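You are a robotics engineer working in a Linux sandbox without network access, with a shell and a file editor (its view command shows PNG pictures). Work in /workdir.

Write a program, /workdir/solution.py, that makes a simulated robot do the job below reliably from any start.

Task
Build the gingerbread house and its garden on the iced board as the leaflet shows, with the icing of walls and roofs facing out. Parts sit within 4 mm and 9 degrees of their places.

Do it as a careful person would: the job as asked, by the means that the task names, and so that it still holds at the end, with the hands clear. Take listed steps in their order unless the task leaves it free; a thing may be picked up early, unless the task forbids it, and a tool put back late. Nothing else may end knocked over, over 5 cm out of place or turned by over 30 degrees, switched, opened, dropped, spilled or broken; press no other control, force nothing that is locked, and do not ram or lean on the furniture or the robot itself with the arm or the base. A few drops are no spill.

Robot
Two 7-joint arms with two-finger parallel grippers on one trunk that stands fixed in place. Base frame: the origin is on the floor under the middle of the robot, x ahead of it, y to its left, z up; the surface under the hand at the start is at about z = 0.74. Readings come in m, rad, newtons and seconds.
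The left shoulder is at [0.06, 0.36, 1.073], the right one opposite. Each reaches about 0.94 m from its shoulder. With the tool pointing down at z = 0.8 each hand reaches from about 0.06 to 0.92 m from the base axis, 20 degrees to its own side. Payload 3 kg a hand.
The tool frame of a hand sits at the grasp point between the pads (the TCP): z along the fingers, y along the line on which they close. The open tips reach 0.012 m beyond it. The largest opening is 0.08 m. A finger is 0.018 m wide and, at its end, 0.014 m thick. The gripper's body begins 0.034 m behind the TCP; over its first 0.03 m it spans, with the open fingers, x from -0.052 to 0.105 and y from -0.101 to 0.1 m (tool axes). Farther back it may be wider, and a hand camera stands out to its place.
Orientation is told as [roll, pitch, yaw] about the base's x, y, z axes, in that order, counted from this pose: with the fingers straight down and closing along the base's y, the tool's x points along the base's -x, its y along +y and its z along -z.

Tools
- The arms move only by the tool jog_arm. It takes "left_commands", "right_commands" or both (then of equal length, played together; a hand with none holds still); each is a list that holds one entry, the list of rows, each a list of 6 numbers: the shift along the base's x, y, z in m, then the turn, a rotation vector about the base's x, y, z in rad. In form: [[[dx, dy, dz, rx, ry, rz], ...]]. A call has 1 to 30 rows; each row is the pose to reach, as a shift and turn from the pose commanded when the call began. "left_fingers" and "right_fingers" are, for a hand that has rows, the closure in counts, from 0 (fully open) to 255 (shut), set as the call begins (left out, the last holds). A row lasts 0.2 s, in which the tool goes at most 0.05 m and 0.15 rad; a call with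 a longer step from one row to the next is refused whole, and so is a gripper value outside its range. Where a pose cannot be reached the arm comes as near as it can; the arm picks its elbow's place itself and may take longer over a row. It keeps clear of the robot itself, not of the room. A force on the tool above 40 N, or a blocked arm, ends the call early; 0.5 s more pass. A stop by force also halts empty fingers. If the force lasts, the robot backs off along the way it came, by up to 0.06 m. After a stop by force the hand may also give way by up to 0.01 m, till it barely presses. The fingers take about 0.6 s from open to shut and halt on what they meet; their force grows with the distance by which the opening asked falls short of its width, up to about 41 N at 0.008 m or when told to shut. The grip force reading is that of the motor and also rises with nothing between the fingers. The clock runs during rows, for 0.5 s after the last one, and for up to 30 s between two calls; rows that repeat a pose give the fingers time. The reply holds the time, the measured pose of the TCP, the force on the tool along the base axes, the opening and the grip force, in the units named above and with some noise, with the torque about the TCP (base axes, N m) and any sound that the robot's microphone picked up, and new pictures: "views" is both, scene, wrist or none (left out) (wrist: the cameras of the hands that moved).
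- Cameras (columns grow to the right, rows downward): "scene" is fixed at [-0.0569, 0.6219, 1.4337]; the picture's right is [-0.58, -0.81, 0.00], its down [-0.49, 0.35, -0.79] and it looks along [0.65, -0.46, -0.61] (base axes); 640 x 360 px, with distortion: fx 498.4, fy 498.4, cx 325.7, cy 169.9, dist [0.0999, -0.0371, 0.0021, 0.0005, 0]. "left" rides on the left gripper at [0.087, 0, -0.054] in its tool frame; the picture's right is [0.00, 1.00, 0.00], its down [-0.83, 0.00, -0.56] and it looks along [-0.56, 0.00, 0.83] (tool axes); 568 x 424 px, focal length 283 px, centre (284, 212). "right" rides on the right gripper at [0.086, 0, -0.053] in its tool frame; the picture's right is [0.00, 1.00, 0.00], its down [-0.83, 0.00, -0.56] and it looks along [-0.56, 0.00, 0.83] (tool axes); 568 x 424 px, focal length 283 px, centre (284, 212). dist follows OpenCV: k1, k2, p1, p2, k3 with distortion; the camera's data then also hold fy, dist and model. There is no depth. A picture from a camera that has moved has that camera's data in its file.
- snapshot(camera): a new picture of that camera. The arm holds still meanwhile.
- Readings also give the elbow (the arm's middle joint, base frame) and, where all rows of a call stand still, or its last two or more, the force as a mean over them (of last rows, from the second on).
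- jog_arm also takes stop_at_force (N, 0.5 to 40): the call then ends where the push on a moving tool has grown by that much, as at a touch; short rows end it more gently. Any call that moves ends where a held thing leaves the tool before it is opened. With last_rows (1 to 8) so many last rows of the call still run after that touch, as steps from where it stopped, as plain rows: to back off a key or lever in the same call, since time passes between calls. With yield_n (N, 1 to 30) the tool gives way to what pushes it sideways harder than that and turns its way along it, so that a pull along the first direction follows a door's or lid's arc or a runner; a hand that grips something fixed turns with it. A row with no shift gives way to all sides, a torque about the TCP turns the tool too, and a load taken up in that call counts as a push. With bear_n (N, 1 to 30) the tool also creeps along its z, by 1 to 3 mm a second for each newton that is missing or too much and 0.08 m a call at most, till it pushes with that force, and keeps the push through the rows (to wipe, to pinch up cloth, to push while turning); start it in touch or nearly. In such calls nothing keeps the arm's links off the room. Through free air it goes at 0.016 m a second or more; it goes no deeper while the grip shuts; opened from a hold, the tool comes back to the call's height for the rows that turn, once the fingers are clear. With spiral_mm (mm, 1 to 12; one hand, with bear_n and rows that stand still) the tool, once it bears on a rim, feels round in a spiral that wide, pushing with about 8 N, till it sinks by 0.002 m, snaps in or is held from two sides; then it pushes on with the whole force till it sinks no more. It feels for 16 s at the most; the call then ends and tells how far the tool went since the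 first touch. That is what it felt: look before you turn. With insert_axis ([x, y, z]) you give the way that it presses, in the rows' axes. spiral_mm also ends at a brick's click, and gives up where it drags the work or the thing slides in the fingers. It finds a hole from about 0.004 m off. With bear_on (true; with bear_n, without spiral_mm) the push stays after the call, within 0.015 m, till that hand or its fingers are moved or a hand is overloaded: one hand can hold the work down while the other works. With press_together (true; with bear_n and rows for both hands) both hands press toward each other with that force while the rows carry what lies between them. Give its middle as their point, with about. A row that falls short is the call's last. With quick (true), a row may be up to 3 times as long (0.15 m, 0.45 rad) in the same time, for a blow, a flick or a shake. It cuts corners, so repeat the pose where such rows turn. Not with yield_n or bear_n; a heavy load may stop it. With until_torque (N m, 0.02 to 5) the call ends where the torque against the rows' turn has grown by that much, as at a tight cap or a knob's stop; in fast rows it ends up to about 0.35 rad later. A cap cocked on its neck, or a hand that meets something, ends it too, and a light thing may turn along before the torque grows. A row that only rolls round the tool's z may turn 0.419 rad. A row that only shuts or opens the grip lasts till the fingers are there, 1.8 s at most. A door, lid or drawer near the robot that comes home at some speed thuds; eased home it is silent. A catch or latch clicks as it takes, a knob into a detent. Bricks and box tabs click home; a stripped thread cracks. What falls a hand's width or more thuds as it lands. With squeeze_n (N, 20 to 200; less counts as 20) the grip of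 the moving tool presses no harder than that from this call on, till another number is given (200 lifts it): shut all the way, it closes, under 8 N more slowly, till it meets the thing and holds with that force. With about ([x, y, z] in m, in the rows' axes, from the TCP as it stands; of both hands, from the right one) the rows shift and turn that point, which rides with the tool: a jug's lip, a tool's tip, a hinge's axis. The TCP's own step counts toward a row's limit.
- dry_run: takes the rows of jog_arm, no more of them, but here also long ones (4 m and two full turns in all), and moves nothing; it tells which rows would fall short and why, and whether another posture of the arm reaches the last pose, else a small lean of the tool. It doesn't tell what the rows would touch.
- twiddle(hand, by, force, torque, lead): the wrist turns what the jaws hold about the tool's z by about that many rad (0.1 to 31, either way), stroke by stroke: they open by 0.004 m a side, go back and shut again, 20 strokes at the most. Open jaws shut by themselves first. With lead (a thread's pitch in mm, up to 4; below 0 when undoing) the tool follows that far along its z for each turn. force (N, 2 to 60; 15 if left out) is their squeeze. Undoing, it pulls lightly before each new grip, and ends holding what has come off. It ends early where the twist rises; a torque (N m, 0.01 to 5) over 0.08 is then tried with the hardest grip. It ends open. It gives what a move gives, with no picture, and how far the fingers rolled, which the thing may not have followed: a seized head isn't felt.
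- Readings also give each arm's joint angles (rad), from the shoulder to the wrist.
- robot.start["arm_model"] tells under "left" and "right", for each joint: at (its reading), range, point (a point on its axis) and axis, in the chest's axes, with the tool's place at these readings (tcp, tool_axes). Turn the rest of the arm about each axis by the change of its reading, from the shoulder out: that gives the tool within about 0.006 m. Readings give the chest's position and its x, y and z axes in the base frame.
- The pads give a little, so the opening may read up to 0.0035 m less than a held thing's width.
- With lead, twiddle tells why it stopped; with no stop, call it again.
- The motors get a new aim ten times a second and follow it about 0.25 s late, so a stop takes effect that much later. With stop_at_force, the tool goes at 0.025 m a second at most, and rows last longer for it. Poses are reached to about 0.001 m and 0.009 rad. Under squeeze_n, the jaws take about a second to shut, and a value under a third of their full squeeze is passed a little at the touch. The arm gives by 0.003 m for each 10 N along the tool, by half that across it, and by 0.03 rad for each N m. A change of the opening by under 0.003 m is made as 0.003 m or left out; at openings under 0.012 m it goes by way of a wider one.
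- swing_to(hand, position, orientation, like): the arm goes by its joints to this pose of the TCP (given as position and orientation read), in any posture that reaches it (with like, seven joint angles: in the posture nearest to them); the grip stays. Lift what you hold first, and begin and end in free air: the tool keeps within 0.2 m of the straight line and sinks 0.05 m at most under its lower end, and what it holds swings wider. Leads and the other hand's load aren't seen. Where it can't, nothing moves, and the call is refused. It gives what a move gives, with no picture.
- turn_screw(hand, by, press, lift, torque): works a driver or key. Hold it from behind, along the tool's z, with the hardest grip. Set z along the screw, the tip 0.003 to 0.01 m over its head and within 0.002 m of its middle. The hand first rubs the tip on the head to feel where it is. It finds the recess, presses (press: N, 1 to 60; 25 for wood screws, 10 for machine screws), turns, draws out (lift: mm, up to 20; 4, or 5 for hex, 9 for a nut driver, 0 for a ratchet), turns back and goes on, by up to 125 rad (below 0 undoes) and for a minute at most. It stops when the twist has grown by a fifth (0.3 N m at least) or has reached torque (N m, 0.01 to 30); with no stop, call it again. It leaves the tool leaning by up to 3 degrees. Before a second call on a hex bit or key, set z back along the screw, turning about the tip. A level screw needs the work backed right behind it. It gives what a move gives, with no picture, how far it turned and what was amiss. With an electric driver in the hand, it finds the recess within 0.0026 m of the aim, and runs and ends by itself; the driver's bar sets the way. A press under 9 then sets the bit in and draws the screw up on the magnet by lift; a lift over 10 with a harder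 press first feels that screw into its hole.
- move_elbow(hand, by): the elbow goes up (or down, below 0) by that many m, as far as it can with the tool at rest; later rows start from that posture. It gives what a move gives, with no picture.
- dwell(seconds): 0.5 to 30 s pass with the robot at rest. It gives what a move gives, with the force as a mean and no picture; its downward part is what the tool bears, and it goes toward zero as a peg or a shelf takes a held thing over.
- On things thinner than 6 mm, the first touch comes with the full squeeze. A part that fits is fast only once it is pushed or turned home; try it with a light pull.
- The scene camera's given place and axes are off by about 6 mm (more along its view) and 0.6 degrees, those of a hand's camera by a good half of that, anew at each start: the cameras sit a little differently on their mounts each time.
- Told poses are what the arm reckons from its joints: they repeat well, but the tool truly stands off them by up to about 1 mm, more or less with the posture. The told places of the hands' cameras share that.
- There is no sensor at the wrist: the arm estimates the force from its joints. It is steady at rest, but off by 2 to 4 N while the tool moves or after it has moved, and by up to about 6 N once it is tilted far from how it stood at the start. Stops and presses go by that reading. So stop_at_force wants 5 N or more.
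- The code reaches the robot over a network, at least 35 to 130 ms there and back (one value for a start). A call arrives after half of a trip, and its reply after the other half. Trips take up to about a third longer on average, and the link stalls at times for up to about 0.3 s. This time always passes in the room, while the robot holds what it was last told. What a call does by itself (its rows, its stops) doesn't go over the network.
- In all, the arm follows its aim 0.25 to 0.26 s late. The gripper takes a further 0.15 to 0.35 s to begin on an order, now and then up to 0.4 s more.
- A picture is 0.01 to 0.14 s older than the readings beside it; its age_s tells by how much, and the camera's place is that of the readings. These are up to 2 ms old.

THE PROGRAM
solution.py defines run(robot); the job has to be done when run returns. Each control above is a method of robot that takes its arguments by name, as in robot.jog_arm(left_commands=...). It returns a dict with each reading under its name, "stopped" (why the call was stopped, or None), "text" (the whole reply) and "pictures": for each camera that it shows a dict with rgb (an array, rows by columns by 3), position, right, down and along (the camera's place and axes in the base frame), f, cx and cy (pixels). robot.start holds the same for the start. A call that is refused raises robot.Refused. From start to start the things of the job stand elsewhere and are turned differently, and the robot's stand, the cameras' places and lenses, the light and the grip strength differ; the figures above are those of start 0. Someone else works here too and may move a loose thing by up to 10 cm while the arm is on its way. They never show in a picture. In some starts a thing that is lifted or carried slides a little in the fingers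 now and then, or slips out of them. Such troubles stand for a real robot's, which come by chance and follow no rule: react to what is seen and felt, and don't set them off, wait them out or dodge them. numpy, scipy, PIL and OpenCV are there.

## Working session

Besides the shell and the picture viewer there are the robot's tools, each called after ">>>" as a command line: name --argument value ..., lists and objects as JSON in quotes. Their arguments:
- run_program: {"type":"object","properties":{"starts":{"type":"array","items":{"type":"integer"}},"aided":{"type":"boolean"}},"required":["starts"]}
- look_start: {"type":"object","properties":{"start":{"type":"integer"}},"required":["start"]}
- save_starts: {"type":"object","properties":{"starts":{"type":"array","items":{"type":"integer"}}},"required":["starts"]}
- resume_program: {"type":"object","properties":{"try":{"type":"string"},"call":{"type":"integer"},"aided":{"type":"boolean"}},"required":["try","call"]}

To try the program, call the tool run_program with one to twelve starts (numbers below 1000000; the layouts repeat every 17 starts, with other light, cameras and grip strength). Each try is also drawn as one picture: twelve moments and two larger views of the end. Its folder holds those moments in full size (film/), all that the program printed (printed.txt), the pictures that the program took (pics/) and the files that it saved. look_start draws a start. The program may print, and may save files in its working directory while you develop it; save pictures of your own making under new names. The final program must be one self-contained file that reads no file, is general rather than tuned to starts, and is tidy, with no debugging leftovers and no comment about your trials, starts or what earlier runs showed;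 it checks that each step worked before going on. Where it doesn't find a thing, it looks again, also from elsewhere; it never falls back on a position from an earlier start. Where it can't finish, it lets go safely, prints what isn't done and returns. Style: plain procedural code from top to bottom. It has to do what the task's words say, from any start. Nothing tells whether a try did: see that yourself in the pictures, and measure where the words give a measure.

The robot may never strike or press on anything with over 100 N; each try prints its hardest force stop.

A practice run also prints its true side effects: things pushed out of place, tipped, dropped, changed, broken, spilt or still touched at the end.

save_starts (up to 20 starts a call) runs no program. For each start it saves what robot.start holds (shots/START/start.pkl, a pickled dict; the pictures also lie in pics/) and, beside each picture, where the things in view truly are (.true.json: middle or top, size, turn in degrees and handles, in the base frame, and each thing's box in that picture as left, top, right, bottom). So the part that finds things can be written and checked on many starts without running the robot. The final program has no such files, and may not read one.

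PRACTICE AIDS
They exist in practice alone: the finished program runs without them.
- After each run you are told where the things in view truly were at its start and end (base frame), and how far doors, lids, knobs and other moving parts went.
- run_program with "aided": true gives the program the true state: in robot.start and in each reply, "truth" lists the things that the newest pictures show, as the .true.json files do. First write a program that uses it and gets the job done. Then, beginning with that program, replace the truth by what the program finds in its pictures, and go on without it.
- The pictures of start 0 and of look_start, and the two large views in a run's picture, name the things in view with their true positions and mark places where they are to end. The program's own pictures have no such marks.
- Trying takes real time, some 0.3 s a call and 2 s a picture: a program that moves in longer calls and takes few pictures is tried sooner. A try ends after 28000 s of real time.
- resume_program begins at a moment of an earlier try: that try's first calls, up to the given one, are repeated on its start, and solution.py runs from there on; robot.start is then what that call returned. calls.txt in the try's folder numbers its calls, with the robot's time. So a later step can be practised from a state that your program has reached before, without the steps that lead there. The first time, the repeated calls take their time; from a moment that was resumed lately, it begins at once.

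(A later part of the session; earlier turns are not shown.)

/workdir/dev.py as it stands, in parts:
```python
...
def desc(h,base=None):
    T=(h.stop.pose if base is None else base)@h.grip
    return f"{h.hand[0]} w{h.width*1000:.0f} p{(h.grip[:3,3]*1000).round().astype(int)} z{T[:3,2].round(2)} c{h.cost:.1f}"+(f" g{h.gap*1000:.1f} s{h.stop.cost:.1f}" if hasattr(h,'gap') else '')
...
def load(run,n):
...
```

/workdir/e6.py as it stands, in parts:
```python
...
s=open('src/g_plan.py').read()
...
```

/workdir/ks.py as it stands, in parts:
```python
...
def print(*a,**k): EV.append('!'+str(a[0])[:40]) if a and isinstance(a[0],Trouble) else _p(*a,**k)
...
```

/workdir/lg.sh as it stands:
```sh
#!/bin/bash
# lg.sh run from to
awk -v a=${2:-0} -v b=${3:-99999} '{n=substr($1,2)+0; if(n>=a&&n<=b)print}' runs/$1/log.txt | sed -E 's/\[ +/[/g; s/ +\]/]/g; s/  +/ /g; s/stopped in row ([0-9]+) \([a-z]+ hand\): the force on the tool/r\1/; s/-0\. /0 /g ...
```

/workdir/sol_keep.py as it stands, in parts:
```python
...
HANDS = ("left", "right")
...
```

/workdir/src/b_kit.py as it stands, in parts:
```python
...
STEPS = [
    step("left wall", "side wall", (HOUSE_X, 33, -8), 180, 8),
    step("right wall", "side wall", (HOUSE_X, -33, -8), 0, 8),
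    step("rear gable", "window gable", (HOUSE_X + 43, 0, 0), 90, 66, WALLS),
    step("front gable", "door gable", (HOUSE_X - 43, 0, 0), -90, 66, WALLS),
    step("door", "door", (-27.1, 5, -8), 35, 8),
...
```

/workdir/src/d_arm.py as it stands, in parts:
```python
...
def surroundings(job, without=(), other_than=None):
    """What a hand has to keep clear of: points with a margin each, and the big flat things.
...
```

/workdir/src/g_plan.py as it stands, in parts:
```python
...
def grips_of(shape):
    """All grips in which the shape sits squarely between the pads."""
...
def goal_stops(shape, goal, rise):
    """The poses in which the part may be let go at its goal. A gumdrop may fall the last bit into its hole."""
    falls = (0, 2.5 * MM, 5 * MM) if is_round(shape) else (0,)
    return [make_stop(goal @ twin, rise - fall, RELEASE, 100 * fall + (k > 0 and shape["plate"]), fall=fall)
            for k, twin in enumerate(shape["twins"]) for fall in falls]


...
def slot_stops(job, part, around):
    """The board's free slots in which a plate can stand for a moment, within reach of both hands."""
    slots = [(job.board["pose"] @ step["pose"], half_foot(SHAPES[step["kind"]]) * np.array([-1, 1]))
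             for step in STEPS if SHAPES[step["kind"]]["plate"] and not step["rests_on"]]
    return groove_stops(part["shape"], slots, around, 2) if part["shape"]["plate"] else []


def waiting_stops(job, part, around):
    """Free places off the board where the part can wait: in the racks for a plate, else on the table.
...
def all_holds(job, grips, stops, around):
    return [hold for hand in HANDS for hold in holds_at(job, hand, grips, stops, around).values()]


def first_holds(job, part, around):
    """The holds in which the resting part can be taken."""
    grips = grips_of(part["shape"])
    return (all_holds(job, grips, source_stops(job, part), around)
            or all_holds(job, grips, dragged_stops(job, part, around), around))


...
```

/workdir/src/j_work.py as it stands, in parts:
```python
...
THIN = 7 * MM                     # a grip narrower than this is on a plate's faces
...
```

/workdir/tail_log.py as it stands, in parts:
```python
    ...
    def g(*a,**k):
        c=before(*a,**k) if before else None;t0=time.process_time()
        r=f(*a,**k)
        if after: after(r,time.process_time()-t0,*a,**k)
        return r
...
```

```bash
cd /workdir && cat tail_log.py | head -120; cat src/i_track.py
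```

```text
import pickle,time,traceback,json
np.set_printoptions(suppress=True,linewidth=200,precision=2)
LOG=open('log.txt','w');CNT=[0];JOB=[None];ONLY=globals().get('ONLY',99);SAVE=globals().get('SAVE',True)
def log(*a):
    j=JOB[0];print(f"[{CNT[0]} {j.reading['t'] if j else 0:.0f}s]",*a,file=LOG,flush=True)
def slim(v): return {k:x for k,x in v.items() if k not in('image','maps','depth','known','gains','edges')}
def state(job):
    return dict(parts=[(p['kind'],p['pose']) for p in job.parts],held={h:[i for i,p in enumerate(job.parts) if p is job.held[h]] for h in HANDS},in_hand=dict(job.in_hand),width=dict(job.width),board=job.board and job.board['pose'],table=job.table,
      leaflet=job.leaflet and job.leaflet['pose'],racks=[(f['pose'],f['shape']['box']) for f in job.fixtures[2:]],mount=job.mount,offset=job.offset,bias=job.bias,sag=dict(job.sag),balance=job.balance,lens=job.lens,arms=job.arms,aim=dict(job.aim),setbacks=job.setbacks,
      reading={k:v for k,v in job.reading.items() if k!='pictures'},calls=CNT[0])
def dump(name,job,views=(),**k):
    if SAVE:
        vs=[]
        for v in views:
            v=slim(v);p=dict(v['picture']);p['rgb']=cv2.imencode('.jpg',p['rgb'][...,::-1],[1,97,cv2.IMWRITE_JPEG_SAMPLING_FACTOR,cv2.IMWRITE_JPEG_SAMPLING_FACTOR_444])[1];v['picture']=p;vs.append(v)
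        pickle.dump(dict(state(job),views=vs,**k),open(f'd{CNT[0]:04d}_{name}.pkl','wb'))
def tw(T): t=to_twist(T);return f"{(t[:3]*1000).round(1)}{np.degrees(t[3:]).round(1)}"
def rel(a,b): return f"{((a[:3,3]-b[:3,3])*1000).round(1)}{np.degrees(rotation_vector(a@inverse(b))).round(1)}"
def tru(job,part,pose):
    T=[t for t in job.reading.get('truth') or [] if part['kind'].split()[-1] in t['name']]
    if not T: return ''
    c=carry(pose,part['shape']['corners']);c=(c.min(0)+c.max(0))/2;t=min(T,key=lambda t:np.linalg.norm(c-t['centre']))
    return f" TRUE{((np.array(t['centre'])-c)*1000).round(1)} yaw{t['yaw']} tilt{t['tilt']}"
def desc(h,base=None):
    T=(h.stop.pose if base is None else base)@h.grip if base is not None or hasattr(h,'stop') else h.grip
    return f"{h.hand[0]} w{h.width*1000:.0f} p{(h.grip[:3,3]*1000).round().astype(int)} z{T[:3,2].round(2)} c{h.cost:.1f}"+(f" g{h.gap*1000:.1f} s{h.stop.cost:.1f}" if hasattr(h,'gap') else '')
def wrap(name,before=None,after=None):
    f=globals()[name]
    def g(*a,**k):
        c=before(*a,**k) if before else None;t0=time.process_time()
        r=f(*a,**k)
        if after: after(r,time.process_time()-t0,*a,**k)
        return r
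    globals()[name]=g
class Spy:
    def __init__(s,r): s.r=r;s.start=r.start;s.Refused=r.Refused
    def __getattr__(s,n):
        def f(**k):
            CNT[0]+=1;r=getattr(s.r,n)(**k)
            if n=='jog_arm' and r['stopped']:
                h='left' if 'left_commands' in k else 'right';log('  STOP',h,r['stopped'][:70],'F',r[h+'_ft_force'],'at',r[h+'_position'])
            return r
        return f
GOAL=[None]
wrap('find_plan',None,lambda P,t,job,part,stops,without=():log("  try without",[p["kind"] for p in without],bool(P)) if without else (dump('plan',job,part=[i for i,p in enumerate(job.parts) if p is part][0],stops=stops),log('PLAN',part['kind'],f'{t:.0f}s',P and (desc(P.first)+' > '+(desc(P.last)+(' GOAL' if any(P.last.stop is s for s in stops) else ' REST') if P.last else 'MEET '+desc(P.taker,P.meeting)+str(P.meeting[:3,3]))))))
wrap('pushing_plan',None,lambda P,t,job,part:log('PUSH',part['kind'],f'{t:.0f}s',P and (P.hand,P.opening,tw(P.start),P.stroke*1000)))
wrap('rough_plan',None,lambda P,t,job,part:log('ROUGH',part['kind'],f'{t:.0f}s',P and desc(P.first)))
wrap('set_down',lambda job,hand:log('SETDOWN',hand))
wrap('glance_over',None,lambda r,t,job,*a:job.doubts and log('  DOUBTS',job.doubts,f'{t:.0f}s'))
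wrap('put',lambda job,part,hold:GOAL.__setitem__(0,hold.stop.pose))
wrap('watch',None,lambda r,t,job,hold,*a:log('  watch',f'{t:.0f}s',job.watching and (tw(job.watching.aim@job.lens[job.watching.hand]),job.watching.shown is not None and round(job.watching.shown[2,3]-job.watching.pose[2,3],2))))
def _hb(job,hand,views): PRE[0]=shifted(tool_pose(job,hand),job.sag[hand])@job.in_hand[hand]
def _held(r,t,job,hand,views):
    p=job.held[hand];fit=TR[0];dump('held',job,views,hand=hand,fit=fit.pose,start=PRE[0])
    g=GOAL[0] if GOAL[0] is not None else fit.pose
    log(f"  held s{fit.sureness:.2f} n{fit.evidence} {TR[1]} ch",rel(fit.pose,PRE[0]),'goal',rel(fit.pose,nearest_twin(p['shape'],fit.pose,g)),tru(job,p,fit.pose))
PRE=[None];TR=[None,None,None];ALL=[]
wrap('fit_held',_hb,_held)
def _tr(r,t,job,shape,pose,*a): TR[:]=r,('stay' if r is ALL[0] else f'MOVED from {ALL[0].sureness:.2f}')+f'/{len(ALL)}',pose;LAST[0]=(r,pose)
wrap('tracked_fit',lambda *a:ALL.clear(),_tr)
LAST=[None]
wrap('judged_fit',None,lambda r,t,shape,pose,*a,**k:(LAST.__setitem__(0,(r,pose)),ALL.append(r) if len(ALL)<30 else 0))
def _tv(v,t,job,hand): VIEWS.append(v);del VIEWS[:-2]
VIEWS=[];wrap('take_view',None,_tv)
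def _co(job,part,hold,tool):
    r,p=LAST[0];dump('grip',job,VIEWS[-1:],fit=r.pose,start=p,kind=part['kind']);log(f"  grip s{r.sureness:.2f} c{r.colour:.1f} n{r.evidence} {TR[1]}",rel(r.pose,p),tru(job,part,r.pose))
wrap('close_on',_co,lambda r,t,job,part,hold,tool:log('  opening',job.reading[hold.hand+'_opening'],f'w{hold.width*1e3:.1f}',grip_force(job,hold.hand),'F',job.reading[hold.hand+'_ft_force']))
def _cp(r,t,job,part,hand):
    dump('placed',job,VIEWS);log('  PLACED',part['kind'],f's{TR[0].sureness:.2f} n{TR[0].evidence} {TR[1]}',part['pose'] is not None and (rel(part['pose'],nearest_twin(part['shape'],part['pose'],GOAL[0]))+tru(job,part,part['pose'])))
wrap('check_placed',None,_cp)
_review=review
def review(job,part,views,doubt):
    old=part['pose'];_review(job,part,views,doubt)
    if part['pose'] is not old: log('  REVIEW',part['kind'],'lost' if part['pose'] is None else rel(part['pose'],old),f"s{LAST[0][0].sureness:.2f}")
wrap('search_near',lambda job,point,views:dump('near',job,views,point=point),lambda r,t,job,point,views:log('  NEAR',point,f'{t:.0f}s missing',[p['kind'] for p in missing_parts(job)],len(r)))
wrap('search_table',lambda job:dump('table',job,job.overview),lambda r,t,job:log('  TABLE',f'{t:.0f}s missing',[p['kind'] for p in missing_parts(job)],len(r)))
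wrap('calibrate',lambda job,views,things,r:len(things)>1 and dump('calib',job,views),lambda r,t,job,views,things,re:log('  CALIB',f'{r:.2f} {t:.0f}s',tw(things[0]['pose']),[(tw(job.mount[h]),(job.offset[h]*1000).round(1),(job.bias[h]*1000).round(1)) for h in HANDS]))
wrap('search',None,lambda r,t,job,shape,*a:log('    search',[k for k in SHAPES if SHAPES[k] is shape][0],r and f"s{r.sureness:.2f} {tw(r.pose)}") if job.fixtures[2:] and not job.overview or r is None or r.sureness<.6 else None)
_init=Trouble.__init__
def _ti(s,*a):
    _init(s,*a);log('TROUBLE',*a,LAST[0] and f"s{LAST[0][0].sureness:.2f} n{LAST[0][0].evidence}")
    if JOB[0].board: dump('trouble',JOB[0],VIEWS,fit=LAST[0] and LAST[0][0].pose)
Trouble.__init__=_ti
wrap('new_job',None,lambda job,t,robot:JOB.__setitem__(0,job))
T0=time.time()
def _wo(job,step):
    if STEPS.index(step)>=ONLY if False else [s['name'] for s in STEPS].index(step['name'])>=ONLY: raise SystemError('only')
    if time.time()-T0>globals().get('CAP',9999): log('CAP');raise SystemError('cap')
    log('STEP',step['name'])
wrap('work_on',_wo)
_run=run
def run(robot):
    t0=time.time()
    try: _run(Spy(robot))
    except SystemError: pass
    except Exception: log(traceback.format_exc());print(traceback.format_exc()[-600:])
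    job=JOB[0];dump('end',job);print(f'{CNT[0]} calls {time.time()-t0:.0f}s real {time.process_time():.0f}s cpu {__import__("resource").getrusage(0).ru_maxrss>>10}MB')
    if job.board:
        for st in STEPS:
            ps=[p for p in job.parts if p['kind']==st['kind'] and p['pose'] is not None];g=job.board['pose']@st['pose']
            if ps: p=min(ps,key=lambda p:misfit(p['shape'],p['pose'],g)[0]);log('END',st['name'],rel(p['pose'],nearest_twin(p['shape'],p['pose'],g)))
# ---------------------------------------------------------------------------------------------------
# Keeping track of the parts
# ---------------------------------------------------------------------------------------------------

SEATED = 3 * MM, 6 * DEG          # how near its place a part has to be seen
WIDE_LOOKS = [(0.04, 0.33, 0, 45, 0.38), (-0.08, 0.36, 0, 80, 0.33), (0.05, 0.38, 75, 48, 0.35),
              (0.17, 0.33, 10, 80, 0.3), (0.07, 0.33, -75, 48, 0.36)]
WIDER_LOOKS = [(-0.1, 0.12, -20, 75, 0.3), (0.15, 0.12, -30, 65, 0.3), (0.1, 0.55, 40, 60, 0.33),
               (-0.1, 0.55, 40, 75, 0.33), (-0.02, 0.3, 130, 60, 0.3)]


def middle_of(part):
    return carry(part["pose"], part["shape"]["middle"])


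def missing_parts(job):
    return [part for part in job.parts if part["pose"] is None]


def parts_near(job, point, radius):
    return [part for part in resting_parts(job) if np.linalg.norm(middle_of(part) - point) < radius + part["shape"]["radius"]]


def nearest_twin(shape, pose, goal):
    """Of all poses that serve as the goal, the one that is turned most like the pose."""
    if is_round(shape):
        relative = inverse(goal) @ pose
        return goal @ turn(z=np.arctan2(relative[1, 0] - relative[0, 1], relative[0, 0] + relative[1, 1]))
    return min((goal @ twin for twin in shape["twins"]), key=lambda twin: gap_between(twin, pose)[1])


def misfit(shape, pose, goal):
    """How far a part's middle is from where it should be, and by what angle the part is turned."""
    centre = shift(*shape["middle"])
    return gap_between(pose @ centre, nearest_twin(shape, pose, goal) @ centre)


def part_in_place(job, step):
    for part in resting_parts(job):
        if part["kind"] == step["kind"]:
            distance, angle = misfit(part["shape"], part["pose"], job.board["pose"] @ step["pose"])
            if distance < SEATED[0] and angle < SEATED[1]:
                return part
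    return None


def is_built_on(job, part):
    """Whether the part is in its place with another one on it. That one hides it, and would show if it had moved."""
    names = {step["name"] for step in STEPS if step["kind"] == part["kind"] and part_in_place(job, step) is part}
    return any(names & set(step["rests_on"]) and part_in_place(job, step) for step in STEPS)


def on_board(job, view):
    """The view with its camera set right by the board's edges, and the sag: how that moves the hand's tool."""
    spread = np.repeat([0.5 * MM, 0.001], 3)
    seen = fit_pose(BOARD, job.board["pose"], [in_scene(job, view, [job.board])], spread, (4, 3, 2, 2), view["camera"])[0]
    change, tool = job.board["pose"] @ inverse(seen), view["told_tool"][:3, 3]
    return dict(view, camera=change @ view["camera"], sag=carry(change, tool) - tool)


def look_around(job, point, looks=((-70, 42), (0, 80), (15, 42), (90, 50)), distance=0.24):
    """Views of a point from several sides, by the free hands."""
    views = []
    for hand in [hand for hand in HANDS if not job.held[hand]]:
        if not job.held[OTHER[hand]]:
            park(job, OTHER[hand])
        views += [look_at(job, hand, point, SIDE[hand] * heading * DEG, dip * DEG, distance) for heading, dip in looks]
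    return [on_board(job, view) for view in views if view]


def look_over_table(job, looks):
    """Views of the table on both sides of the board."""
    views = []
    for hand in [hand for hand in HANDS if not job.held[hand]]:
        for ahead, out, heading, dip, distance in looks:
            target = np.r_[job.board["pose"][:2, 3] + (ahead, SIDE[hand] * out), job.table + 0.02]
            views.append(look_at(job, hand, target, SIDE[hand] * heading * DEG, dip * DEG, distance))
        park(job, hand)
    return [view for view in views if view]


def fit_in_place(job, part, views):
    """The fit of a resting part at its pose, in the views that show it best."""
    views = best_views([in_scene(job, view, [part]) for view in views], middle_of(part), 6)
    return max((judged_fit(part["shape"], part["pose"], views, np.repeat([spread * MM, spread * 0.015], 3), reaches)
                for spread, reaches in ((0.3, (2.5, 2, 2)), (1, (4, 3, 2, 2)))), key=lambda fit: fit.sureness)


def glance_over(job, views, doubt=0.12):
    """Notes the places of nearby parts that these views speak against, for a closer look."""
    for part in resting_parts(job):
        close = [view for view in views if np.linalg.norm(view["camera"][:3, 3] - middle_of(part)) < 0.36]
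        fit = close and not is_built_on(job, part) and fit_in_place(job, part, close)
        if fit and fit.sureness < doubt and fit.evidence > 60:
            job.doubts += [middle_of(part)] * all(np.linalg.norm(middle_of(part) - place) > 0.08 for place in job.doubts)


def review(job, part, views, doubt):
    """Checks a resting part in views from all round. It gets a new pose if it has moved, and none if it is gone."""
    shape, pose, stayed = part["shape"], part["pose"], fit_in_place(job, part, views)
    same = misfit(shape, stayed.pose, pose)[0] < 1.5 * MM
    if stayed.sureness > CERTAIN and same or stayed.evidence < 40:
        return
    starts = [stayed.pose] + [pose @ turn(x=angle * DEG) for angle in (-12, 12) if shape["plate"]]
    moved = max((refit(job, shape, start, stayed.views, [part]) for start in starts), key=lambda fit: fit.merit)
    moved = best_nearby(job, shape, moved, [part])
    if moved.sureness > max(SURE, stayed.sureness + 0.2) and moved.evidence > 0.7 * stayed.evidence:
        part["pose"] = settled(job, shape, moved.pose)
    elif stayed.sureness > SURE and not same:
        part["pose"] = settled(job, shape, stayed.pose)
    elif stayed.sureness < doubt:
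        part["pose"] = None


def search_near(job, point, views):
    """Looks for missing parts around a point, in views of it, and checks the other parts there."""
    hints = []
    for doubt, needed in ((0.1, SURE), (0.25, LIKELY)):
        for part in sorted(parts_near(job, point, 0.15), key=lambda each: -middle_of(each)[2]):
            if not is_built_on(job, part):
                review(job, part, views, doubt)
        hints = search_missing(job, views, point, np.array([0.16, 0.16, 0.16]), needed)
    return hints


def find_parts(job, places=()):
    """Looks at the places, and then farther afield, till no part is missing."""
    places, looks = list(places), [WIDE_LOOKS, WIDER_LOOKS]
    for _ in range(10):
        if places:
            place = places.pop(0)
            hints = search_near(job, place, look_around(job, place))
            places += [hint for hint in hints if np.linalg.norm(hint - place) > 0.05][:1]
        elif looks and missing_parts(job):
            job.overview += look_over_table(job, looks.pop(0))
            places = search_table(job)
        if not missing_parts(job):
            break
    job.overview = []


def search_table(job):
    return search_missing(job, job.overview, job.board["pose"][:3, 3] + (0.03, 0, 0), np.array([0.3, 0.7, 0.1]), SURE)


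def survey(job):
    """Finds the board, the leaflet, the racks and all parts. The plates in the racks help to calibrate the cameras."""
    close = find_board(job)
    wide = look_over_table(job, WIDE_LOOKS)
    job.leaflet.update(pose=find_leaflet(job, close + wide[::len(WIDE_LOOKS)]), margin=3 * MM)
    job.overview = wide + close[::3]
    search_table(job)
    job.fixtures += racks_under(job, job.parts)
    calibrate(job, close + wide, [job.board] + [part for part in job.parts if is_racked(job, part)], (4, 3, 3, 2, 2, 2))
    for part in resting_parts(job):
        part["pose"] = settled(job, part["shape"], part["pose"])
    if missing_parts(job):
        find_parts(job, search_table(job))
    job.fixtures[2:] = racks_under(job, job.parts)
    job.overview = []
```

```bash
cd /workdir && ./lg.sh 023_start123 215 270 220; sed -n '/^def roof/,/^def /p' src/b_kit.py; cat v1.py v2.py
```

```text
[216 420s] held s0.65 n102 stay/5 ch [-0.1 0.3 0.][0 0 0.] goal [0.1 0.5 1.1][-0.2 0.1 -0.1] TRUE[0.6 0.9 0.4] y35 tilt1
[220 426s] PLACED door s0.78 n202 stay/2 [0 0.5 0.1][0 0.2 -0.1] TRUE[0.6 -0.1 1.4] y35 tilt0
[220 426s] STEP left roof
[220 426s] PLAN roof 1s l w21 p[0 -16 31] z[0. 0 -1.] c0.5 g8.0 s0.0 > l w21 p[0 -16 31] z[0. -0.71 -0.71] c0.9 g8.0 s0.0 GOAL
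[225 440s] watch 1s ('[617.8 -27.8 1017.4][-92.4 -131.7 -71.2]', False)
[226 441s] grip s0.98 c1.0 n280 stay/1 [0.7 -0.8 0.5][0.1 0. 0.2] TRUE[-0.8 0.9 0.8] y120 tilt0
[230 447s] STOP left r1 passed its limit a F [-0.1, 0.4, -0.1] at [0.5459, -0.1424, 0.7592]
[230 447s] opening 0.02 w21.0 10.3 F [-0.1, 0.4, -0.1]
[241 470s] watch 1s ('[635. 4.5 983.2][-126.5 -73. -56.1]', False)
[243 471s] held s0.58 n414 stay/5 ch [0.1 -0.3 -0.2][-0.5 -0.1 -0.2] goal [-1.1 0 28.1][-0.5 0.2 -0.1] TRUE[1.8 6.7 4.6] y90 tilt45
[247 476s] held s0.81 n409 MOVED from 0.62/2 ch [0.9 0.8 0.3][1.1 -0.1 0.2] goal [1.1 0.8 11.5][1. -0.1 0.] TRUE[0.6 5.4 4.7] y90 tilt45
[251 481s] held s0.69 n317 stay/5 ch [-0.4 -0.1 -0.3][0.1 0.1 -0.] goal [-0.4 0.1 1.1][0.1 0. 0.] TRUE[1.1 5.8 4.8] y90 tilt45
[255 486s] PLACED roof s0.81 n386 stay/2 [-0.3 0.1 0.6][0.2 0.2 -0.1] TRUE[0.9 5.8 5.3] y90 tilt45
[255 486s] STEP right roof
[255 486s] PLAN roof 0s l w21 p[3 -17 29] z[-0.26 0. -0.97] c0.9 g7.7 s0.0 > l w21 p[3 -17 29] z[0.23 0.59 -0.77] c1.1 g8.0 s0.0 GOAL
[259 497s] watch 2s ('[392.3 -119.6 982.1][-130.4 -34.9 -91.1]', False)
[260 498s] grip s0.97 c1.0 n272 stay/1 [-0.1 -0.1 -0.2][0.1 -0.1 0.] TRUE[-0.4 1.3 1.5] y120 tilt0
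[262 500s] STOP left r8 changed by as much F [-0.6, 1.6, -0.5] at [0.5547, 0.586, 0.7611]
[265 507s] opening 0.02 w21.0 10.4 F [-0.6, 1.4, -0.8]
def roof():
    knob = [((10.5 * np.cos(a), -11, 31 + 10.5 * np.sin(a)), (-10.5 * np.cos(a), -11, 31 - 10.5 * np.sin(a)))
            for a in np.arange(0, 180, 30) * DEG]
    return make_shape([block(-62.5, 62.5, -3, 3, 0, 62, "brown"), prism([polygon(10.5, 20, 0, 31)], -17, -3, "white")],
                      colour="brown", plate=False, pinches=knob + both_sides((0, 0, 0, 62), (25, 0, 25, 62)),
                      twins=[np.eye(4), shift(z=62 * MM) @ turn(y=np.pi)], rests=[ICING_UP])


def chimney():
# v1.py run name[,name..] [k] : dumps' views with all parts overlaid
from dev import *
import sys
run=sys.argv[1];k=float(sys.argv[3]) if len(sys.argv)>3 else 1;ims=[]
for n in sys.argv[2].split(','):
    job,vs,d=load(run,n)
    for v in vs[:int(sys.argv[4]) if len(sys.argv)>4 else 9]:
        items=[p for p in job.parts if p['pose'] is not None and p['pose'][2,3]>0]
        im=cv2.resize(np.clip(v['image'],0,255).astype(np.uint8),None,fx=k,fy=k,interpolation=cv2.INTER_CUBIC)
        for p in items:
            w=in_scene(job,v,[p]);e=visible_edges(p['shape'],p['pose'],w,False)
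            if len(e['rows']):
                for q in project(v,carry(p['pose'],e['rows'][::2,:3])): cv2.circle(im,tuple(np.round((q+0.5)*k-0.5).astype(int)),0,(0,255,255),-1)
        ims.append(im[::-1,::-1])
sheet(ims,'a',1720)
# v2.py run name[,name..] kind [half-size px] : crops around one part, overlay
from dev import *
import sys
run=sys.argv[1];ims=[];H=int(sys.argv[4]) if len(sys.argv)>4 else 70;k=280/H/1
for n in sys.argv[2].split(','):
    job,vs,d=load(run,n);ps=[p for p in job.parts if p['kind']==sys.argv[3].replace('_',' ') and p['pose'] is not None]
    for v in vs[-5:]:
        p=min(ps,key=lambda p:np.linalg.norm(middle_of(p)-v['camera'][:3,3]))
        if d.get('fit') is not None and 'trouble' not in n: p['pose']=d['fit']
        c=project(v,middle_of(p)[None])[0];s=k/2
        M=np.array([[-s,0,140+s*c[0]],[0,-s,140+s*c[1]]]);im=cv2.warpAffine(np.clip(v['image'],0,255).astype(np.uint8),M,(280,280),flags=cv2.INTER_CUBIC)
        e=visible_edges(p['shape'],p['pose'],in_scene(job,v,[p]),False)
        if len(e['rows']):
            for q in project(v,carry(p['pose'],e['rows'][:,:3])): cv2.circle(im,tuple(np.round(M@np.r_[q,1]).astype(int)),0,(0,255,255),-1)
        cv2.putText(im,n[:6]+v['hand'][0],(3,14),0,.5,(0,0,255));ims.append(im)
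sheet(ims,'a',1700)
```

```bash
cd /workdir && cat > t57.py <<'E'
import sys
exec(open('/workdir/dev.py').read())
job,vs,d=load('023_start127','0291_plan');part=job.parts[d['part']];job.setbacks={h:[] for h in HANDS}
around=surroundings(job,[part]);G=grips_of(part['shape']);print(len(G),sum(g.width>THIN for g in G))
S=first_holds(job,part,around)
for h in S: print('  ',desc(h), (h.grip[:3,2]).round(2), h.grip[:3,0].round(2))
st=[s for s in STEPS if s['kind']==part['kind']][0]
E=all_holds(job,G,goal_stops(part['shape'],job.board['pose']@st['pose'],st['rise']),around)
W=waiting_stops(job,part,around)+slot_stops(job,part,around)
H=all_holds(job,[g for g in G if g.width>THIN],W,around)
print('rim holds at racks',len(H))
for h in H:
    if abs(h.grip[1,2])>.3: print('  ',desc(h),(h.grip[:3,2]).round(2),h.grip[:3,0].round(2))
E
export OMP_NUM_THREADS=1 OPENBLAS_NUM_THREADS=1; python t57.py; sed -n '/^def across/,/^def plate/p' src/b_kit.py; sed -n '/^SHAPES/,/^}/p' src/b_kit.py
```

```text
1438 646
   l w50 p[ -3 -10  25] z[-0.25  0.07 -0.97] c4.0 g0.9 s0.0 [-0.26  0.97  0.  ] [-0.97 -0.26  0.  ]
   l w50 p[  0 -11  25] z[-0.48  0.14 -0.87] c4.4 g0.6 s0.0 [-0.5   0.87  0.  ] [-0.87 -0.5   0.  ]
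   l w25 p[  0 -11  20] z[-0.14 -0.48 -0.87] c4.2 g0.9 s0.0 [-0.    0.87 -0.5 ] [ 0.   -0.5  -0.87]
   l w25 p[  0 -11  10] z[-0.14 -0.48 -0.87] c4.2 g0.9 s0.0 [-0.    0.87 -0.5 ] [ 0.   -0.5  -0.87]
   l w25 p[  0 -10  29] z[-0.07 -0.25 -0.97] c4.2 g0.9 s0.0 [-0.    0.97 -0.26] [-0.    0.26  0.97]
   l w25 p[  0 -10  29] z[-0.07 -0.25 -0.97] c4.2 g0.9 s0.0 [-0.    0.97 -0.26] [ 0.   -0.26 -0.97]
   l w25 p[  0 -10  17] z[-0.07 -0.25 -0.97] c4.2 g0.9 s0.0 [-0.    0.97 -0.26] [-0.    0.26  0.97]
   l w25 p[  0 -10  17] z[-0.07 -0.25 -0.97] c4.2 g0.9 s0.0 [-0.    0.97 -0.26] [ 0.   -0.26 -0.97]
   l w25 p[  0 -10   7] z[-0.07 -0.25 -0.97] c4.2 g0.9 s0.0 [-0.    0.97 -0.26] [-0.    0.26  0.97]
   l w25 p[  0 -10   7] z[-0.07 -0.25 -0.97] c4.2 g0.9 s0.0 [-0.    0.97 -0.26] [ 0.   -0.26 -0.97]
   l w50 p[ -3 -10  25] z[-0.25  0.07 -0.97] c4.4 g0.9 s0.0 [-0.26  0.97  0.  ] [ 0.97  0.26 -0.  ]
   l w25 p[  0 -12   7] z[ 0.19  0.68 -0.71] c4.6 g0.9 s0.0 [0.   0.71 0.71] [ 0.   -0.71  0.71]
   l w25 p[  0 -12  17] z[ 0.19  0.68 -0.71] c4.6 g0.9 s0.0 [0.   0.71 0.71] [ 0.   -0.71  0.71]
   l w25 p[  0 -12  29] z[ 0.19  0.68 -0.71] c4.6 g0.9 s0.0 [0.   0.71 0.71] [ 0.   -0.71  0.71]
   l w25 p[  0 -11  10] z[ 0.14  0.48 -0.87] c4.7 g0.9 s0.0 [0.   0.87 0.5 ] [ 0.   -0.5   0.87]
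   l w25 p[  0 -11  20] z[ 0.14  0.48 -0.87] c4.6 g0.9 s0.0 [0.   0.87 0.5 ] [ 0.   -0.5   0.87]
   l w25 p[  0 -11  32] z[ 0.14  0.48 -0.87] c4.7 g0.9 s0.0 [0.   0.87 0.5 ] [ 0.   -0.5   0.87]
rim holds at racks 126
   l w25 p[ 0  2 24] z[-0.5  -0.   -0.87] c2.0 g2.4 s0.0 [ 0.   -0.5  -0.87] [ 0.   -0.87  0.5 ]
   l w25 p[ 0 -2 24] z[-0.5  -0.   -0.87] c2.0 g2.4 s0.0 [-0.    0.5  -0.87] [-0.    0.87  0.5 ]
   l w25 p[ 0  2 24] z[-0.5  -0.   -0.87] c2.0 g2.4 s0.0 [ 0.   -0.5  -0.87] [ 0.    0.87 -0.5 ]
   l w25 p[ 0 -2 24] z[-0.5  -0.   -0.87] c2.0 g2.4 s0.0 [-0.    0.5  -0.87] [ 0.   -0.87 -0.5 ]
   l w25 p[ 0  2 36] z[-0.5  -0.   -0.87] c1.5 g8.0 s0.0 [ 0.   -0.5  -0.87] [ 0.   -0.87  0.5 ]
   l w25 p[ 0 -2 36] z[-0.5  -0.   -0.87] c1.5 g8.0 s0.0 [-0.    0.5  -0.87] [-0.    0.87  0.5 ]
   l w25 p[ 0  2 36] z[-0.5  -0.   -0.87] c1.5 g8.0 s0.0 [ 0.   -0.5  -0.87] [ 0.    0.87 -0.5 ]
   l w25 p[ 0 -2 36] z[-0.5  -0.   -0.87] c1.5 g8.0 s0.0 [-0.    0.5  -0.87] [ 0.   -0.87 -0.5 ]
   l w25 p[ 0  0 33] z[-0.5  -0.   -0.87] c1.2 g8.0 s0.0 [ 0.   -0.5  -0.87] [ 0.   -0.87  0.5 ]
   l w25 p[ 0 -1 33] z[-0.5  -0.   -0.87] c1.2 g8.0 s0.0 [-0.    0.5  -0.87] [-0.    0.87  0.5 ]
   l w25 p[ 0  0 33] z[-0.5  -0.   -0.87] c1.2 g8.0 s0.0 [ 0.   -0.5  -0.87] [ 0.    0.87 -0.5 ]
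   l w25 p[ 0 -1 33] z[-0.5  -0.   -0.87] c1.2 g8.0 s0.0 [-0.    0.5  -0.87] [ 0.   -0.87 -0.5 ]
   l w25 p[ 0 -1 29] z[-0.5  -0.   -0.87] c0.9 g8.0 s0.0 [ 0.   -0.5  -0.87] [ 0.   -0.87  0.5 ]
   l w25 p[ 0  2 29] z[-0.5  -0.   -0.87] c0.9 g8.0 s0.0 [-0.    0.5  -0.87] [-0.    0.87  0.5 ]
   l w25 p[ 0 -1 29] z[-0.5  -0.   -0.87] c0.9 g8.0 s0.0 [ 0.   -0.5  -0.87] [ 0.    0.87 -0.5 ]
   l w25 p[ 0  2 29] z[-0.5  -0.   -0.87] c0.9 g8.0 s0.0 [-0.    0.5  -0.87] [ 0.   -0.87 -0.5 ]
   l w25 p[ 0 -3 35] z[ 0.71 -0.   -0.71] c1.9 g8.0 s0.0 [-0.    0.71 -0.71] [-0.    0.71  0.71]
   l w25 p[ 0  3 35] z[ 0.71 -0.   -0.71] c1.9 g8.0 s0.0 [ 0.   -0.71 -0.71] [ 0.   -0.71  0.71]
   l w25 p[ 0 12 35] z[ 0.71 -0.   -0.71] c2.6 g8.0 s0.0 [ 0.   -0.71 -0.71] [ 0.   -0.71  0.71]
   l w25 p[  0 -12  35] z[ 0.71 -0.   -0.71] c2.6 g8.0 s0.0 [-0.    0.71 -0.71] [-0.    0.71  0.71]
   l w25 p[ 0 -1 33] z[ 0.71 -0.   -0.71] c1.7 g8.0 s0.0 [-0.    0.71 -0.71] [-0.    0.71  0.71]
   l w25 p[ 0  1 33] z[ 0.71 -0.   -0.71] c1.7 g8.0 s0.0 [ 0.   -0.71 -0.71] [ 0.   -0.71  0.71]
   l w25 p[  0 -12  23] z[ 0.71 -0.   -0.71] c4.0 g1.5 s0.0 [-0.    0.71 -0.71] [-0.    0.71  0.71]
   l w25 p[ 0 12 23] z[ 0.71 -0.   -0.71] c4.0 g1.5 s0.0 [ 0.   -0.71 -0.71] [ 0.   -0.71  0.71]
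   l w25 p[ 0 -2 30] z[ 0.71 -0.   -0.71] c1.4 g8.0 s0.0 [ 0.   -0.71 -0.71] [ 0.   -0.71  0.71]
   l w25 p[ 0  2 30] z[ 0.71 -0.   -0.71] c1.4 g8.0 s0.0 [-0.    0.71 -0.71] [-0.    0.71  0.71]
   l w25 p[ 0  3 23] z[ 0.71 -0.   -0.71] c2.6 g2.3 s0.0 [ 0.   -0.71 -0.71] [ 0.   -0.71  0.71]
   l w25 p[ 0 -3 23] z[ 0.71 -0.   -0.71] c2.6 g2.3 s0.0 [-0.    0.71 -0.71] [-0.    0.71  0.71]
   l w25 p[ 0 -1 21] z[ 0.71 -0.   -0.71] c2.8 g1.8 s0.0 [-0.    0.71 -0.71] [-0.    0.71  0.71]
   l w25 p[ 0  1 21] z[ 0.71 -0.   -0.71] c2.8 g1.8 s0.0 [ 0.   -0.71 -0.71] [ 0.   -0.71  0.71]
   l w25 p[ 0 11 32] z[ 0.86 -0.07 -0.5 ] c3.2 g6.0 s0.0 [ 0.   -0.87 -0.5 ] [ 0.   -0.5   0.87]
   l w25 p[  0 -11  32] z[ 0.86 -0.07 -0.5 ] c3.2 g6.0 s0.0 [-0.    0.87 -0.5 ] [-0.    0.5   0.87]
   l w25 p[ 0 -4 34] z[ 0.87 -0.   -0.5 ] c4.2 g8.0 s2.0 [-0.    0.87 -0.5 ] [-0.    0.5   0.87]
   l w25 p[ 0  4 34] z[ 0.87 -0.   -0.5 ] c4.2 g8.0 s2.0 [ 0.   -0.87 -0.5 ] [ 0.   -0.5   0.87]
   l w25 p[ 0 -1 32] z[ 0.87 -0.   -0.5 ] c3.9 g8.0 s2.0 [-0.    0.87 -0.5 ] [-0.    0.5   0.87]
   l w25 p[ 0  1 32] z[ 0.87 -0.   -0.5 ] c3.9 g8.0 s2.0 [ 0.   -0.87 -0.5 ] [ 0.   -0.5   0.87]
   l w25 p[ 0  3 30] z[ 0.87 -0.   -0.5 ] c3.6 g8.0 s2.0 [-0.    0.87 -0.5 ] [-0.    0.5   0.87]
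   l w25 p[ 0 -3 31] z[ 0.87 -0.   -0.5 ] c3.6 g8.0 s2.0 [ 0.   -0.87 -0.5 ] [ 0.   -0.5   0.87]
   l w25 p[ 0 -4 22] z[ 0.87 -0.   -0.5 ] c5.8 g1.2 s2.0 [-0.    0.87 -0.5 ] [-0.    0.5   0.87]
   l w25 p[ 0  4 22] z[ 0.87 -0.   -0.5 ] c5.8 g1.2 s2.0 [ 0.   -0.87 -0.5 ] [ 0.   -0.5   0.87]
   l w25 p[ 0 -4 33] z[ 0.97 -0.   -0.26] c4.4 g6.9 s2.0 [-0.    0.97 -0.26] [-0.    0.26  0.97]
   l w25 p[ 0  4 33] z[ 0.97 -0.   -0.26] c4.4 g6.9 s2.0 [ 0.   -0.97 -0.26] [ 0.   -0.26  0.97]
   r w25 p[ 0  2 36] z[-0.5   0.04 -0.87] c1.5 g8.0 s0.0 [ 0.   -0.5  -0.87] [ 0.   -0.87  0.5 ]
   r w25 p[ 0 -2 36] z[-0.5   0.04 -0.87] c1.5 g8.0 s0.0 [-0.    0.5  -0.87] [-0.    0.87  0.5 ]
   r w25 p[ 0  0 33] z[-0.5   0.04 -0.87] c1.2 g8.0 s0.0 [ 0.   -0.5  -0.87] [ 0.   -0.87  0.5 ]
   r w25 p[ 0 -1 33] z[-0.5   0.04 -0.87] c1.2 g8.0 s0.0 [-0.    0.5  -0.87] [-0.    0.87  0.5 ]
   r w25 p[ 0  2 24] z[-0.5   0.04 -0.87] c2.0 g2.4 s0.0 [ 0.   -0.5  -0.87] [ 0.   -0.87  0.5 ]
   r w25 p[ 0 -2 24] z[-0.5   0.04 -0.87] c2.0 g2.4 s0.0 [-0.    0.5  -0.87] [-0.    0.87  0.5 ]
   r w25 p[ 0 -1 29] z[-0.5   0.04 -0.87] c0.9 g8.0 s0.0 [ 0.   -0.5  -0.87] [ 0.   -0.87  0.5 ]
   r w25 p[ 0  2 29] z[-0.5   0.04 -0.87] c0.9 g8.0 s0.0 [-0.    0.5  -0.87] [-0.    0.87  0.5 ]
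   r w25 p[ 0  2 36] z[-0.5  -0.   -0.87] c1.5 g7.5 s0.0 [ 0.   -0.5  -0.87] [ 0.    0.87 -0.5 ]
   r w25 p[ 0 -2 36] z[-0.5  -0.   -0.87] c1.5 g7.5 s0.0 [-0.    0.5  -0.87] [ 0.   -0.87 -0.5 ]
   r w25 p[ 0  0 33] z[-0.5  -0.   -0.87] c1.2 g8.0 s0.0 [ 0.   -0.5  -0.87] [ 0.    0.87 -0.5 ]
   r w25 p[ 0 -1 33] z[-0.5  -0.   -0.87] c1.2 g8.0 s0.0 [-0.    0.5  -0.87] [ 0.   -0.87 -0.5 ]
   r w25 p[ 0 -1 29] z[-0.5  -0.   -0.87] c0.9 g8.0 s0.0 [ 0.   -0.5  -0.87] [ 0.    0.87 -0.5 ]
   r w25 p[ 0  2 29] z[-0.5  -0.   -0.87] c0.9 g8.0 s0.0 [-0.    0.5  -0.87] [ 0.   -0.87 -0.5 ]
   r w25 p[ 0  2 24] z[-0.5  -0.   -0.87] c2.0 g2.4 s0.0 [ 0.   -0.5  -0.87] [ 0.    0.87 -0.5 ]
   r w25 p[ 0 -2 24] z[-0.5  -0.   -0.87] c2.0 g2.4 s0.0 [-0.    0.5  -0.87] [ 0.   -0.87 -0.5 ]
   r w25 p[  0 -12  35] z[-0.7   0.06 -0.71] c2.3 g6.0 s0.0 [-0.    0.71 -0.71] [-0.    0.71  0.71]
   r w25 p[ 0 12 35] z[-0.7   0.06 -0.71] c2.3 g6.0 s0.0 [ 0.   -0.71 -0.71] [ 0.   -0.71  0.71]
   r w25 p[ 0 -3 35] z[-0.7   0.06 -0.71] c1.6 g5.8 s0.0 [-0.    0.71 -0.71] [-0.    0.71  0.71]
   r w25 p[ 0  3 35] z[-0.7   0.06 -0.71] c1.6 g5.8 s0.0 [ 0.   -0.71 -0.71] [ 0.   -0.71  0.71]
   r w25 p[ 0 -1 33] z[-0.7   0.06 -0.71] c1.6 g3.3 s0.0 [-0.    0.71 -0.71] [-0.    0.71  0.71]
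   r w25 p[ 0  1 33] z[-0.7   0.06 -0.71] c1.6 g3.3 s0.0 [ 0.   -0.71 -0.71] [ 0.   -0.71  0.71]
   r w25 p[ 0  2 30] z[-0.7   0.06 -0.71] c1.5 g2.6 s0.0 [-0.    0.71 -0.71] [-0.    0.71  0.71]
   r w25 p[ 0 -2 30] z[-0.7   0.06 -0.71] c1.5 g2.6 s0.0 [ 0.   -0.71 -0.71] [ 0.   -0.71  0.71]
def across(*points):
    """Pinches from the left edge to the right edge at these points (x, z) of the right edge."""
    return [((-x, 0, z), (x, 0, z)) for x, z in points]


def both_sides(*pinches):
    """Pinches in a plate's plane, each from a point (x, z) to another, and their mirror images."""
    return list({((s * x0, 0, z0), (s * x1, 0, z1)) for x0, z0, x1, z1 in pinches for s in (1, -1)})


def plate(half, pinches, colour="brown", holes=(), twins=(), **traits):
SHAPES = {
    "side wall": plate([(0, 0), (58, 0), (58, 74)] + notch(43, 74, -33.5)[::-1] + [(0, 74)],
                       both_sides((0, 0, 0, 74), (14, 0, 14, 74), (28, 0, 28, 74), (52, 0, 52, 74)),
                       holes=[rectangle(8, 26, 32, 52.5), rectangle(-26, -8, 32, 52.5)]),
    "door gable": gable(arch(13, 30) + [(13, 0)], pinches=[(13, 18, 47, 18), (13, 8, 47, 8)]),
    "window gable": gable([(0, 0)], [polygon(10.3, 12, 0, 60)]),
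    "door": plate([(0, 0), (12.5, 0)] + arch(12.5, 37.2)[::-1],
                  across((12.5, 10), (12.5, 20), (12.5, 32)) + both_sides((0, 0, 0, 49.7)), "red", twins=[ABOUT_FACE]),
    "roof": roof(),
    "ridge": plate([(0, 0)] + notch(43, 0, 8) + [(60, 0), (60, 38), (14.5, 38), (12.5, 33), (0, 33)],
                   both_sides((0, 0, 0, 33), (25, 0, 25, 38), (52, 0, 52, 38)), twins=[ABOUT_FACE]),
    "chimney": chimney(),
    "tall fir foot": fir_foot(TALL_TIERS, (8.5, 87), 43.5),
    "short fir foot": fir_foot(SHORT_TIERS, (8.5, 65), 33),
    "tall fir tip": fir_tip(TALL_TIERS, (2, 92), 37),
    "short fir tip": fir_tip(SHORT_TIERS, (2, 66), 26),
    "red gumdrop": gumdrop("red"),
    "yellow gumdrop": gumdrop("yellow"),
    "fence": plate([(0, 0), (37, 0), (37, 33), (30, 40), (23, 33), (23, 24), (17, 24), (17, 33), (10, 40), (3, 33),
                    (3, 24), (0, 24)], both_sides((10, 0, 10, 40), (30, 0, 30, 40)) + across((37, 12), (37, 24)),
                   twins=[ABOUT_FACE]),
}
```

```bash
cd /workdir && grep -n "RESTS\|ICING_UP" src/*.py; sed -n '/^def plate/,/^def gable/p' src/b_kit.py; sed -n '/^def table_spots/,/^def groove/p' src/g_plan.py; ./lg.sh 023_start125 60 180 200 | grep -v "held s"
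```

```text
src/b_kit.py:10:ICING_UP = turn(x=-90 * DEG)
src/b_kit.py:44:                      pinches=sorted(pinches), twins=[np.eye(4), *twins], rests=[ICING_UP, ICING_UP @ ABOUT_FACE], **traits)
src/b_kit.py:86:                      twins=[np.eye(4), shift(z=62 * MM) @ turn(y=np.pi)], rests=[ICING_UP])
src/f_search.py:6:RESTS = np.array([np.eye(4), turn(x=90 * DEG), turn(x=-90 * DEG), turn(y=90 * DEG), turn(y=-90 * DEG), turn(x=np.pi)])
src/f_search.py:101:    poses = RESTS[random.choice(6, count, p=[0.4, 0.22, 0.22, 0.05, 0.05, 0.06])]
def plate(half, pinches, colour="brown", holes=(), twins=(), **traits):
    """A plate. Pinches are pairs of points on its rim for the fingers, and twins are poses that serve as well."""
    return make_shape([prism([mirrored(half)] + list(holes), -3, 3, colour)], colour=colour, plate=True,
                      pinches=sorted(pinches), twins=[np.eye(4), *twins], rests=[ICING_UP, ICING_UP @ ABOUT_FACE], **traits)


def arch(radius, z):
    return [(radius * np.sin(a), z + radius * np.cos(a)) for a in np.linspace(0, np.pi / 2, 5)]


def notch(x, z, depth):
    """An 8 mm notch at x in an edge at height z, with its bevelled mouth, walked toward +x."""
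    mouth = z + 1.5 * np.sign(depth)
    return [(x - 5.5, z), (x - 4, mouth), (x - 4, z + depth), (x + 4, z + depth), (x + 4, mouth), (x + 5.5, z)]


def gable(foot, holes=(), pinches=()):
def table_spots(job, count):
    """Random places on the table, to both sides of the board."""
    spots = job.random.uniform((-0.14, 0.18, -BOARD_HEIGHT), (0.05, 0.45, -BOARD_HEIGHT), (count, 3))
    spots[::2, 1] *= -1
    return carry(job.board["pose"], spots)


def half_foot(shape):
    return shape["corners"][shape["corners"][:, 2] < 8 * MM, 0].max()


def groove_stops(shape, grooves, around, cost):
[71 117s] search fence s0.55 [662.4 -69.9 749.1][3.8 -5.6 -89.9]
[71 117s] search chimney s0.26 [537.3 531.4 740.][-11.3 -1.4 148.6]
[71 117s] TABLE 58s missing ['chimney', 'fence'] 2
[71 117s] CALIB 0.75 3s [670.3 149.8 761.2][-0.1 -0.1 -0.] [('[-0.2 -2.2 -3.6][-0.5 -0.2 -0.2]', array([-0.3, 0.2, -0.3]), array([-0.8, -0.7, -1.1])), ('[2. -4.3 0.][-0.2 0 -0.4]', array([0.5, -0.1, -
[71 117s] TABLE 4s missing [] 0
[71 117s] STEP left wall
[71 117s] PLAN side wall 5s l w6 p[-10 0 73] z[0 -0.26 -0.97] c0.7 g5.4 s0.0 > l w6 p[-10 0 73] z[-0.26 0 -0.97] c0.8 g8.0 s0.0 GOAL
[76 158s] watch 1s ('[641.6 -90. 898.7][-63.4 -121.2 -93.1]', False)
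[77 159s] grip s0.87 c1.0 n122 stay/2 [-0.1 0.1 -0.1][0.1 0 0.1] TRUE[0 0. 0.9] y-90 tilt0
[81 166s] opening 0.0057 w6.0 21.9 F [0.6, -1.0, -0.7]
[98 188s] PLACED side wall s0.96 n604 stay/1 [0 -0.3 -0.][0.1 0.1 -0.2] TRUE[-0.2 0.5 0.8] y180 tilt0
[98 188s] STEP right wall
[98 188s] PLAN side wall 4s r w6 p[-9 0 71] z[0. -0.5 -0.87] c0.6 g7.4 s0.0 > r w6 p[-9 0 71] z[0.5 0 -0.87] c0.8 g8.0 s0.0 GOAL
[107 217s] watch 2s ('[819.8 306.2 994.3][128.7 -34.7 -14.9]', False)
[108 217s] grip s0.83 c1.0 n60 stay/2 [-0.2 0 -0.1][0. -0.1 0.1] TRUE[-0.1 0.2 0.9] y-90 tilt0
[112 224s] opening 0.0057 w6.0 21.4 F [0.0, 0.4, 0.3]
[131 247s] PLACED side wall s0.96 n735 stay/1 [-0.3 0.9 -0.1][0.1 0.1 0.] TRUE[0 0.3 0.8] y0 tilt0
[131 247s] STEP rear gable
[131 247s] PLAN window gable 3s l w6 p[-1 0 90] z[0.14 -0.5 -0.86] c1.6 g8.0 s1.1 > l w6 p[-1 0 90] z[0. 0.5 -0.87] c1.7 g8.0 s0.0 GOAL
[141 277s] watch 2s ('[503.1 -106.2 973.8][-119.8 -49.4 -83.7]', False)
[142 277s] grip s0.93 c1.0 n163 stay/1 [-0.2 -0.4 -0.1][0.1 0.1 0.1] TRUE[0.2 0.5 1.4] y-90 tilt0
[146 286s] opening 0.0065 w6.0 24.2 F [0.9, -1.7, -0.8]
[149 289s] TROUBLE the window gable is stuck: out of reach s0.93 n163
```

```bash
cd /workdir && ./lg.sh 023_start125 146 215 200 | cut -c1-190; cat > t58.py <<'E'
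exec(open('/workdir/dev.py').read())
for n in ('0142_grip','0149_trouble'):
    job,vs,d=load('023_start125',n)
    print(job.reading['left_position'],job.reading['left_orientation'],job.reading['left_joint angles'],job.reading.get('text','')[:700])
print(job.arms['left']['ranges'])
E
python t58.py; sed -n 144,150p runs/023_start125/calls.txt
```

```text
[146 286s] opening 0.0065 w6.0 24.2 F [0.9, -1.7, -0.8]
[149 289s] TROUBLE the window gable is stuck: out of reach s0.93 n163
[183 366s] REVIEW window gable [2. 0.7 2.1][0. -16.3 -0.3] s0.94
[183 366s] NEAR [0.8 -0.1 0.76] 5s missing [] 0
[183 366s] STEP rear gable
[183 366s] PLAN window gable 1s l w6 p[0 0 90] z[0.43 0. -0.9] c0.1 g8.0 s0.0 > l w6 p[0 0 90] z[0. 0 -1.] c0.5 g8.0 s0.0 GOAL
[194 404s] watch 5s ('[857.5 -39.5 1215.2][-135.6 79. 42.7]', np.float64(0.09))
[195 405s] grip s0.55 c1.0 n6 MOVED from 0.44/7 [-1.3 -0.2 -0.5][0.4 1.2 -0.6] TRUE[-0.3 0.1 0.3] y-90 tilt25
[199 412s] opening 0.0065 w6.0 22.7 F [1.8, -1.0, 1.0]
[211 441s] watch 1s ('[410.1 56.3 979.8][74.5 96.5 67.6]', False)
[213 443s] held s0.89 n552 stay/1 ch [-0.3 -0.2 -0.4][0 0. -0.1] goal [0.2 0.3 85.8][0. 0.1 -0.3] TRUE[-0.3 -0.3 0.4] y90 tilt0
[0.7846, -0.0655, 0.88] [-0.18, 0.515, 1.478] [0.501, 1.042, -0.037, 1.051, 0.63, 0.763, 1.614] t: 277.4
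left_position: [0.7846, -0.0655, 0.88]
left_orientation: [-0.18, 0.515, 1.478]
left_ft_force: [1.2, -2.0, -1.3]
left_mean force: [1.14, -1.95, -1.35]
left_moment: [0.1, 0.18, 0.22]
left_opening: 0.0517
left_grasp_force: 0.1
left_joint angles: [0.501, 1.042, -0.037, 1.051, 0.63, 0.763, 1.614]
left_elbow: [0.337, 0.2121, 1.1609]
right_position: [0.5934, -0.0733, 0.9426]
right_orientation: [1.285, 0.202, -0.216]
right_ft_force: [2.7, 3.4, 2.6]
right_mean force: [2.64, 3.45, 2.63]
right_moment: [0.18, 0.12, 0.18]
right_opening: 0.08
right_grasp_force: 0.2
right_joint angles: [0.07, 0.361, 0.194, 2.19, 1.717, 1.054, -0.757]
right_elbow: [0.2459, -0.331, 1.3399]
left joints allow a turn a
[0.7839, -0.0653, 0.882] [-0.181, 0.515, 1.487] [0.414, 1.031, 0.113, 1.075, 0.468, 0.716, 1.682] t: 289.2
left_position: [0.7839, -0.0653, 0.882]
left_orientation: [-0.181, 0.515, 1.487]
left_ft_force: [1.7, -2.3, -1.6]
left_moment: [0.09, 0.06, 0.19]
left_opening: 0.0124
left_grasp_force: 0.0
left_joint angles: [0.414, 1.031, 0.113, 1.075, 0.468, 0.716, 1.682]
left_elbow: [0.343, 0.2261, 1.165]
right_position: [0.5935, -0.0733, 0.9425]
right_orientation: [1.285, 0.202, -0.216]
right_ft_force: [2.1, 1.4, 1.7]
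right_moment: [0.28, 0.06, 0.26]
right_opening: 0.08
right_grasp_force: 0.1
right_joint angles: [0.07, 0.361, 0.194, 2.19, 1.717, 1.054, -0.756]
right_elbow: [0.2459, -0.331, 1.3399]
left joints allow a turn about the tool's z of: [5.76, -0.524]
chest position: [-0.0, 0.0001, 1.073
[[-2.862  2.862]
 [-1.728  1.728]
 [-2.862  2.862]
 [ 0.105  3.037]
 [-2.862  2.862]
 [-0.576  3.124]
 [-3.648  2.077]]
144 282.4 s jog_arm
145 284.7 s jog_arm
146 285.5 s jog_arm
147 286.3 s jog_arm
148 287.2 s jog_arm
149 289.2 s jog_arm
150 289.3 s dry_run
```

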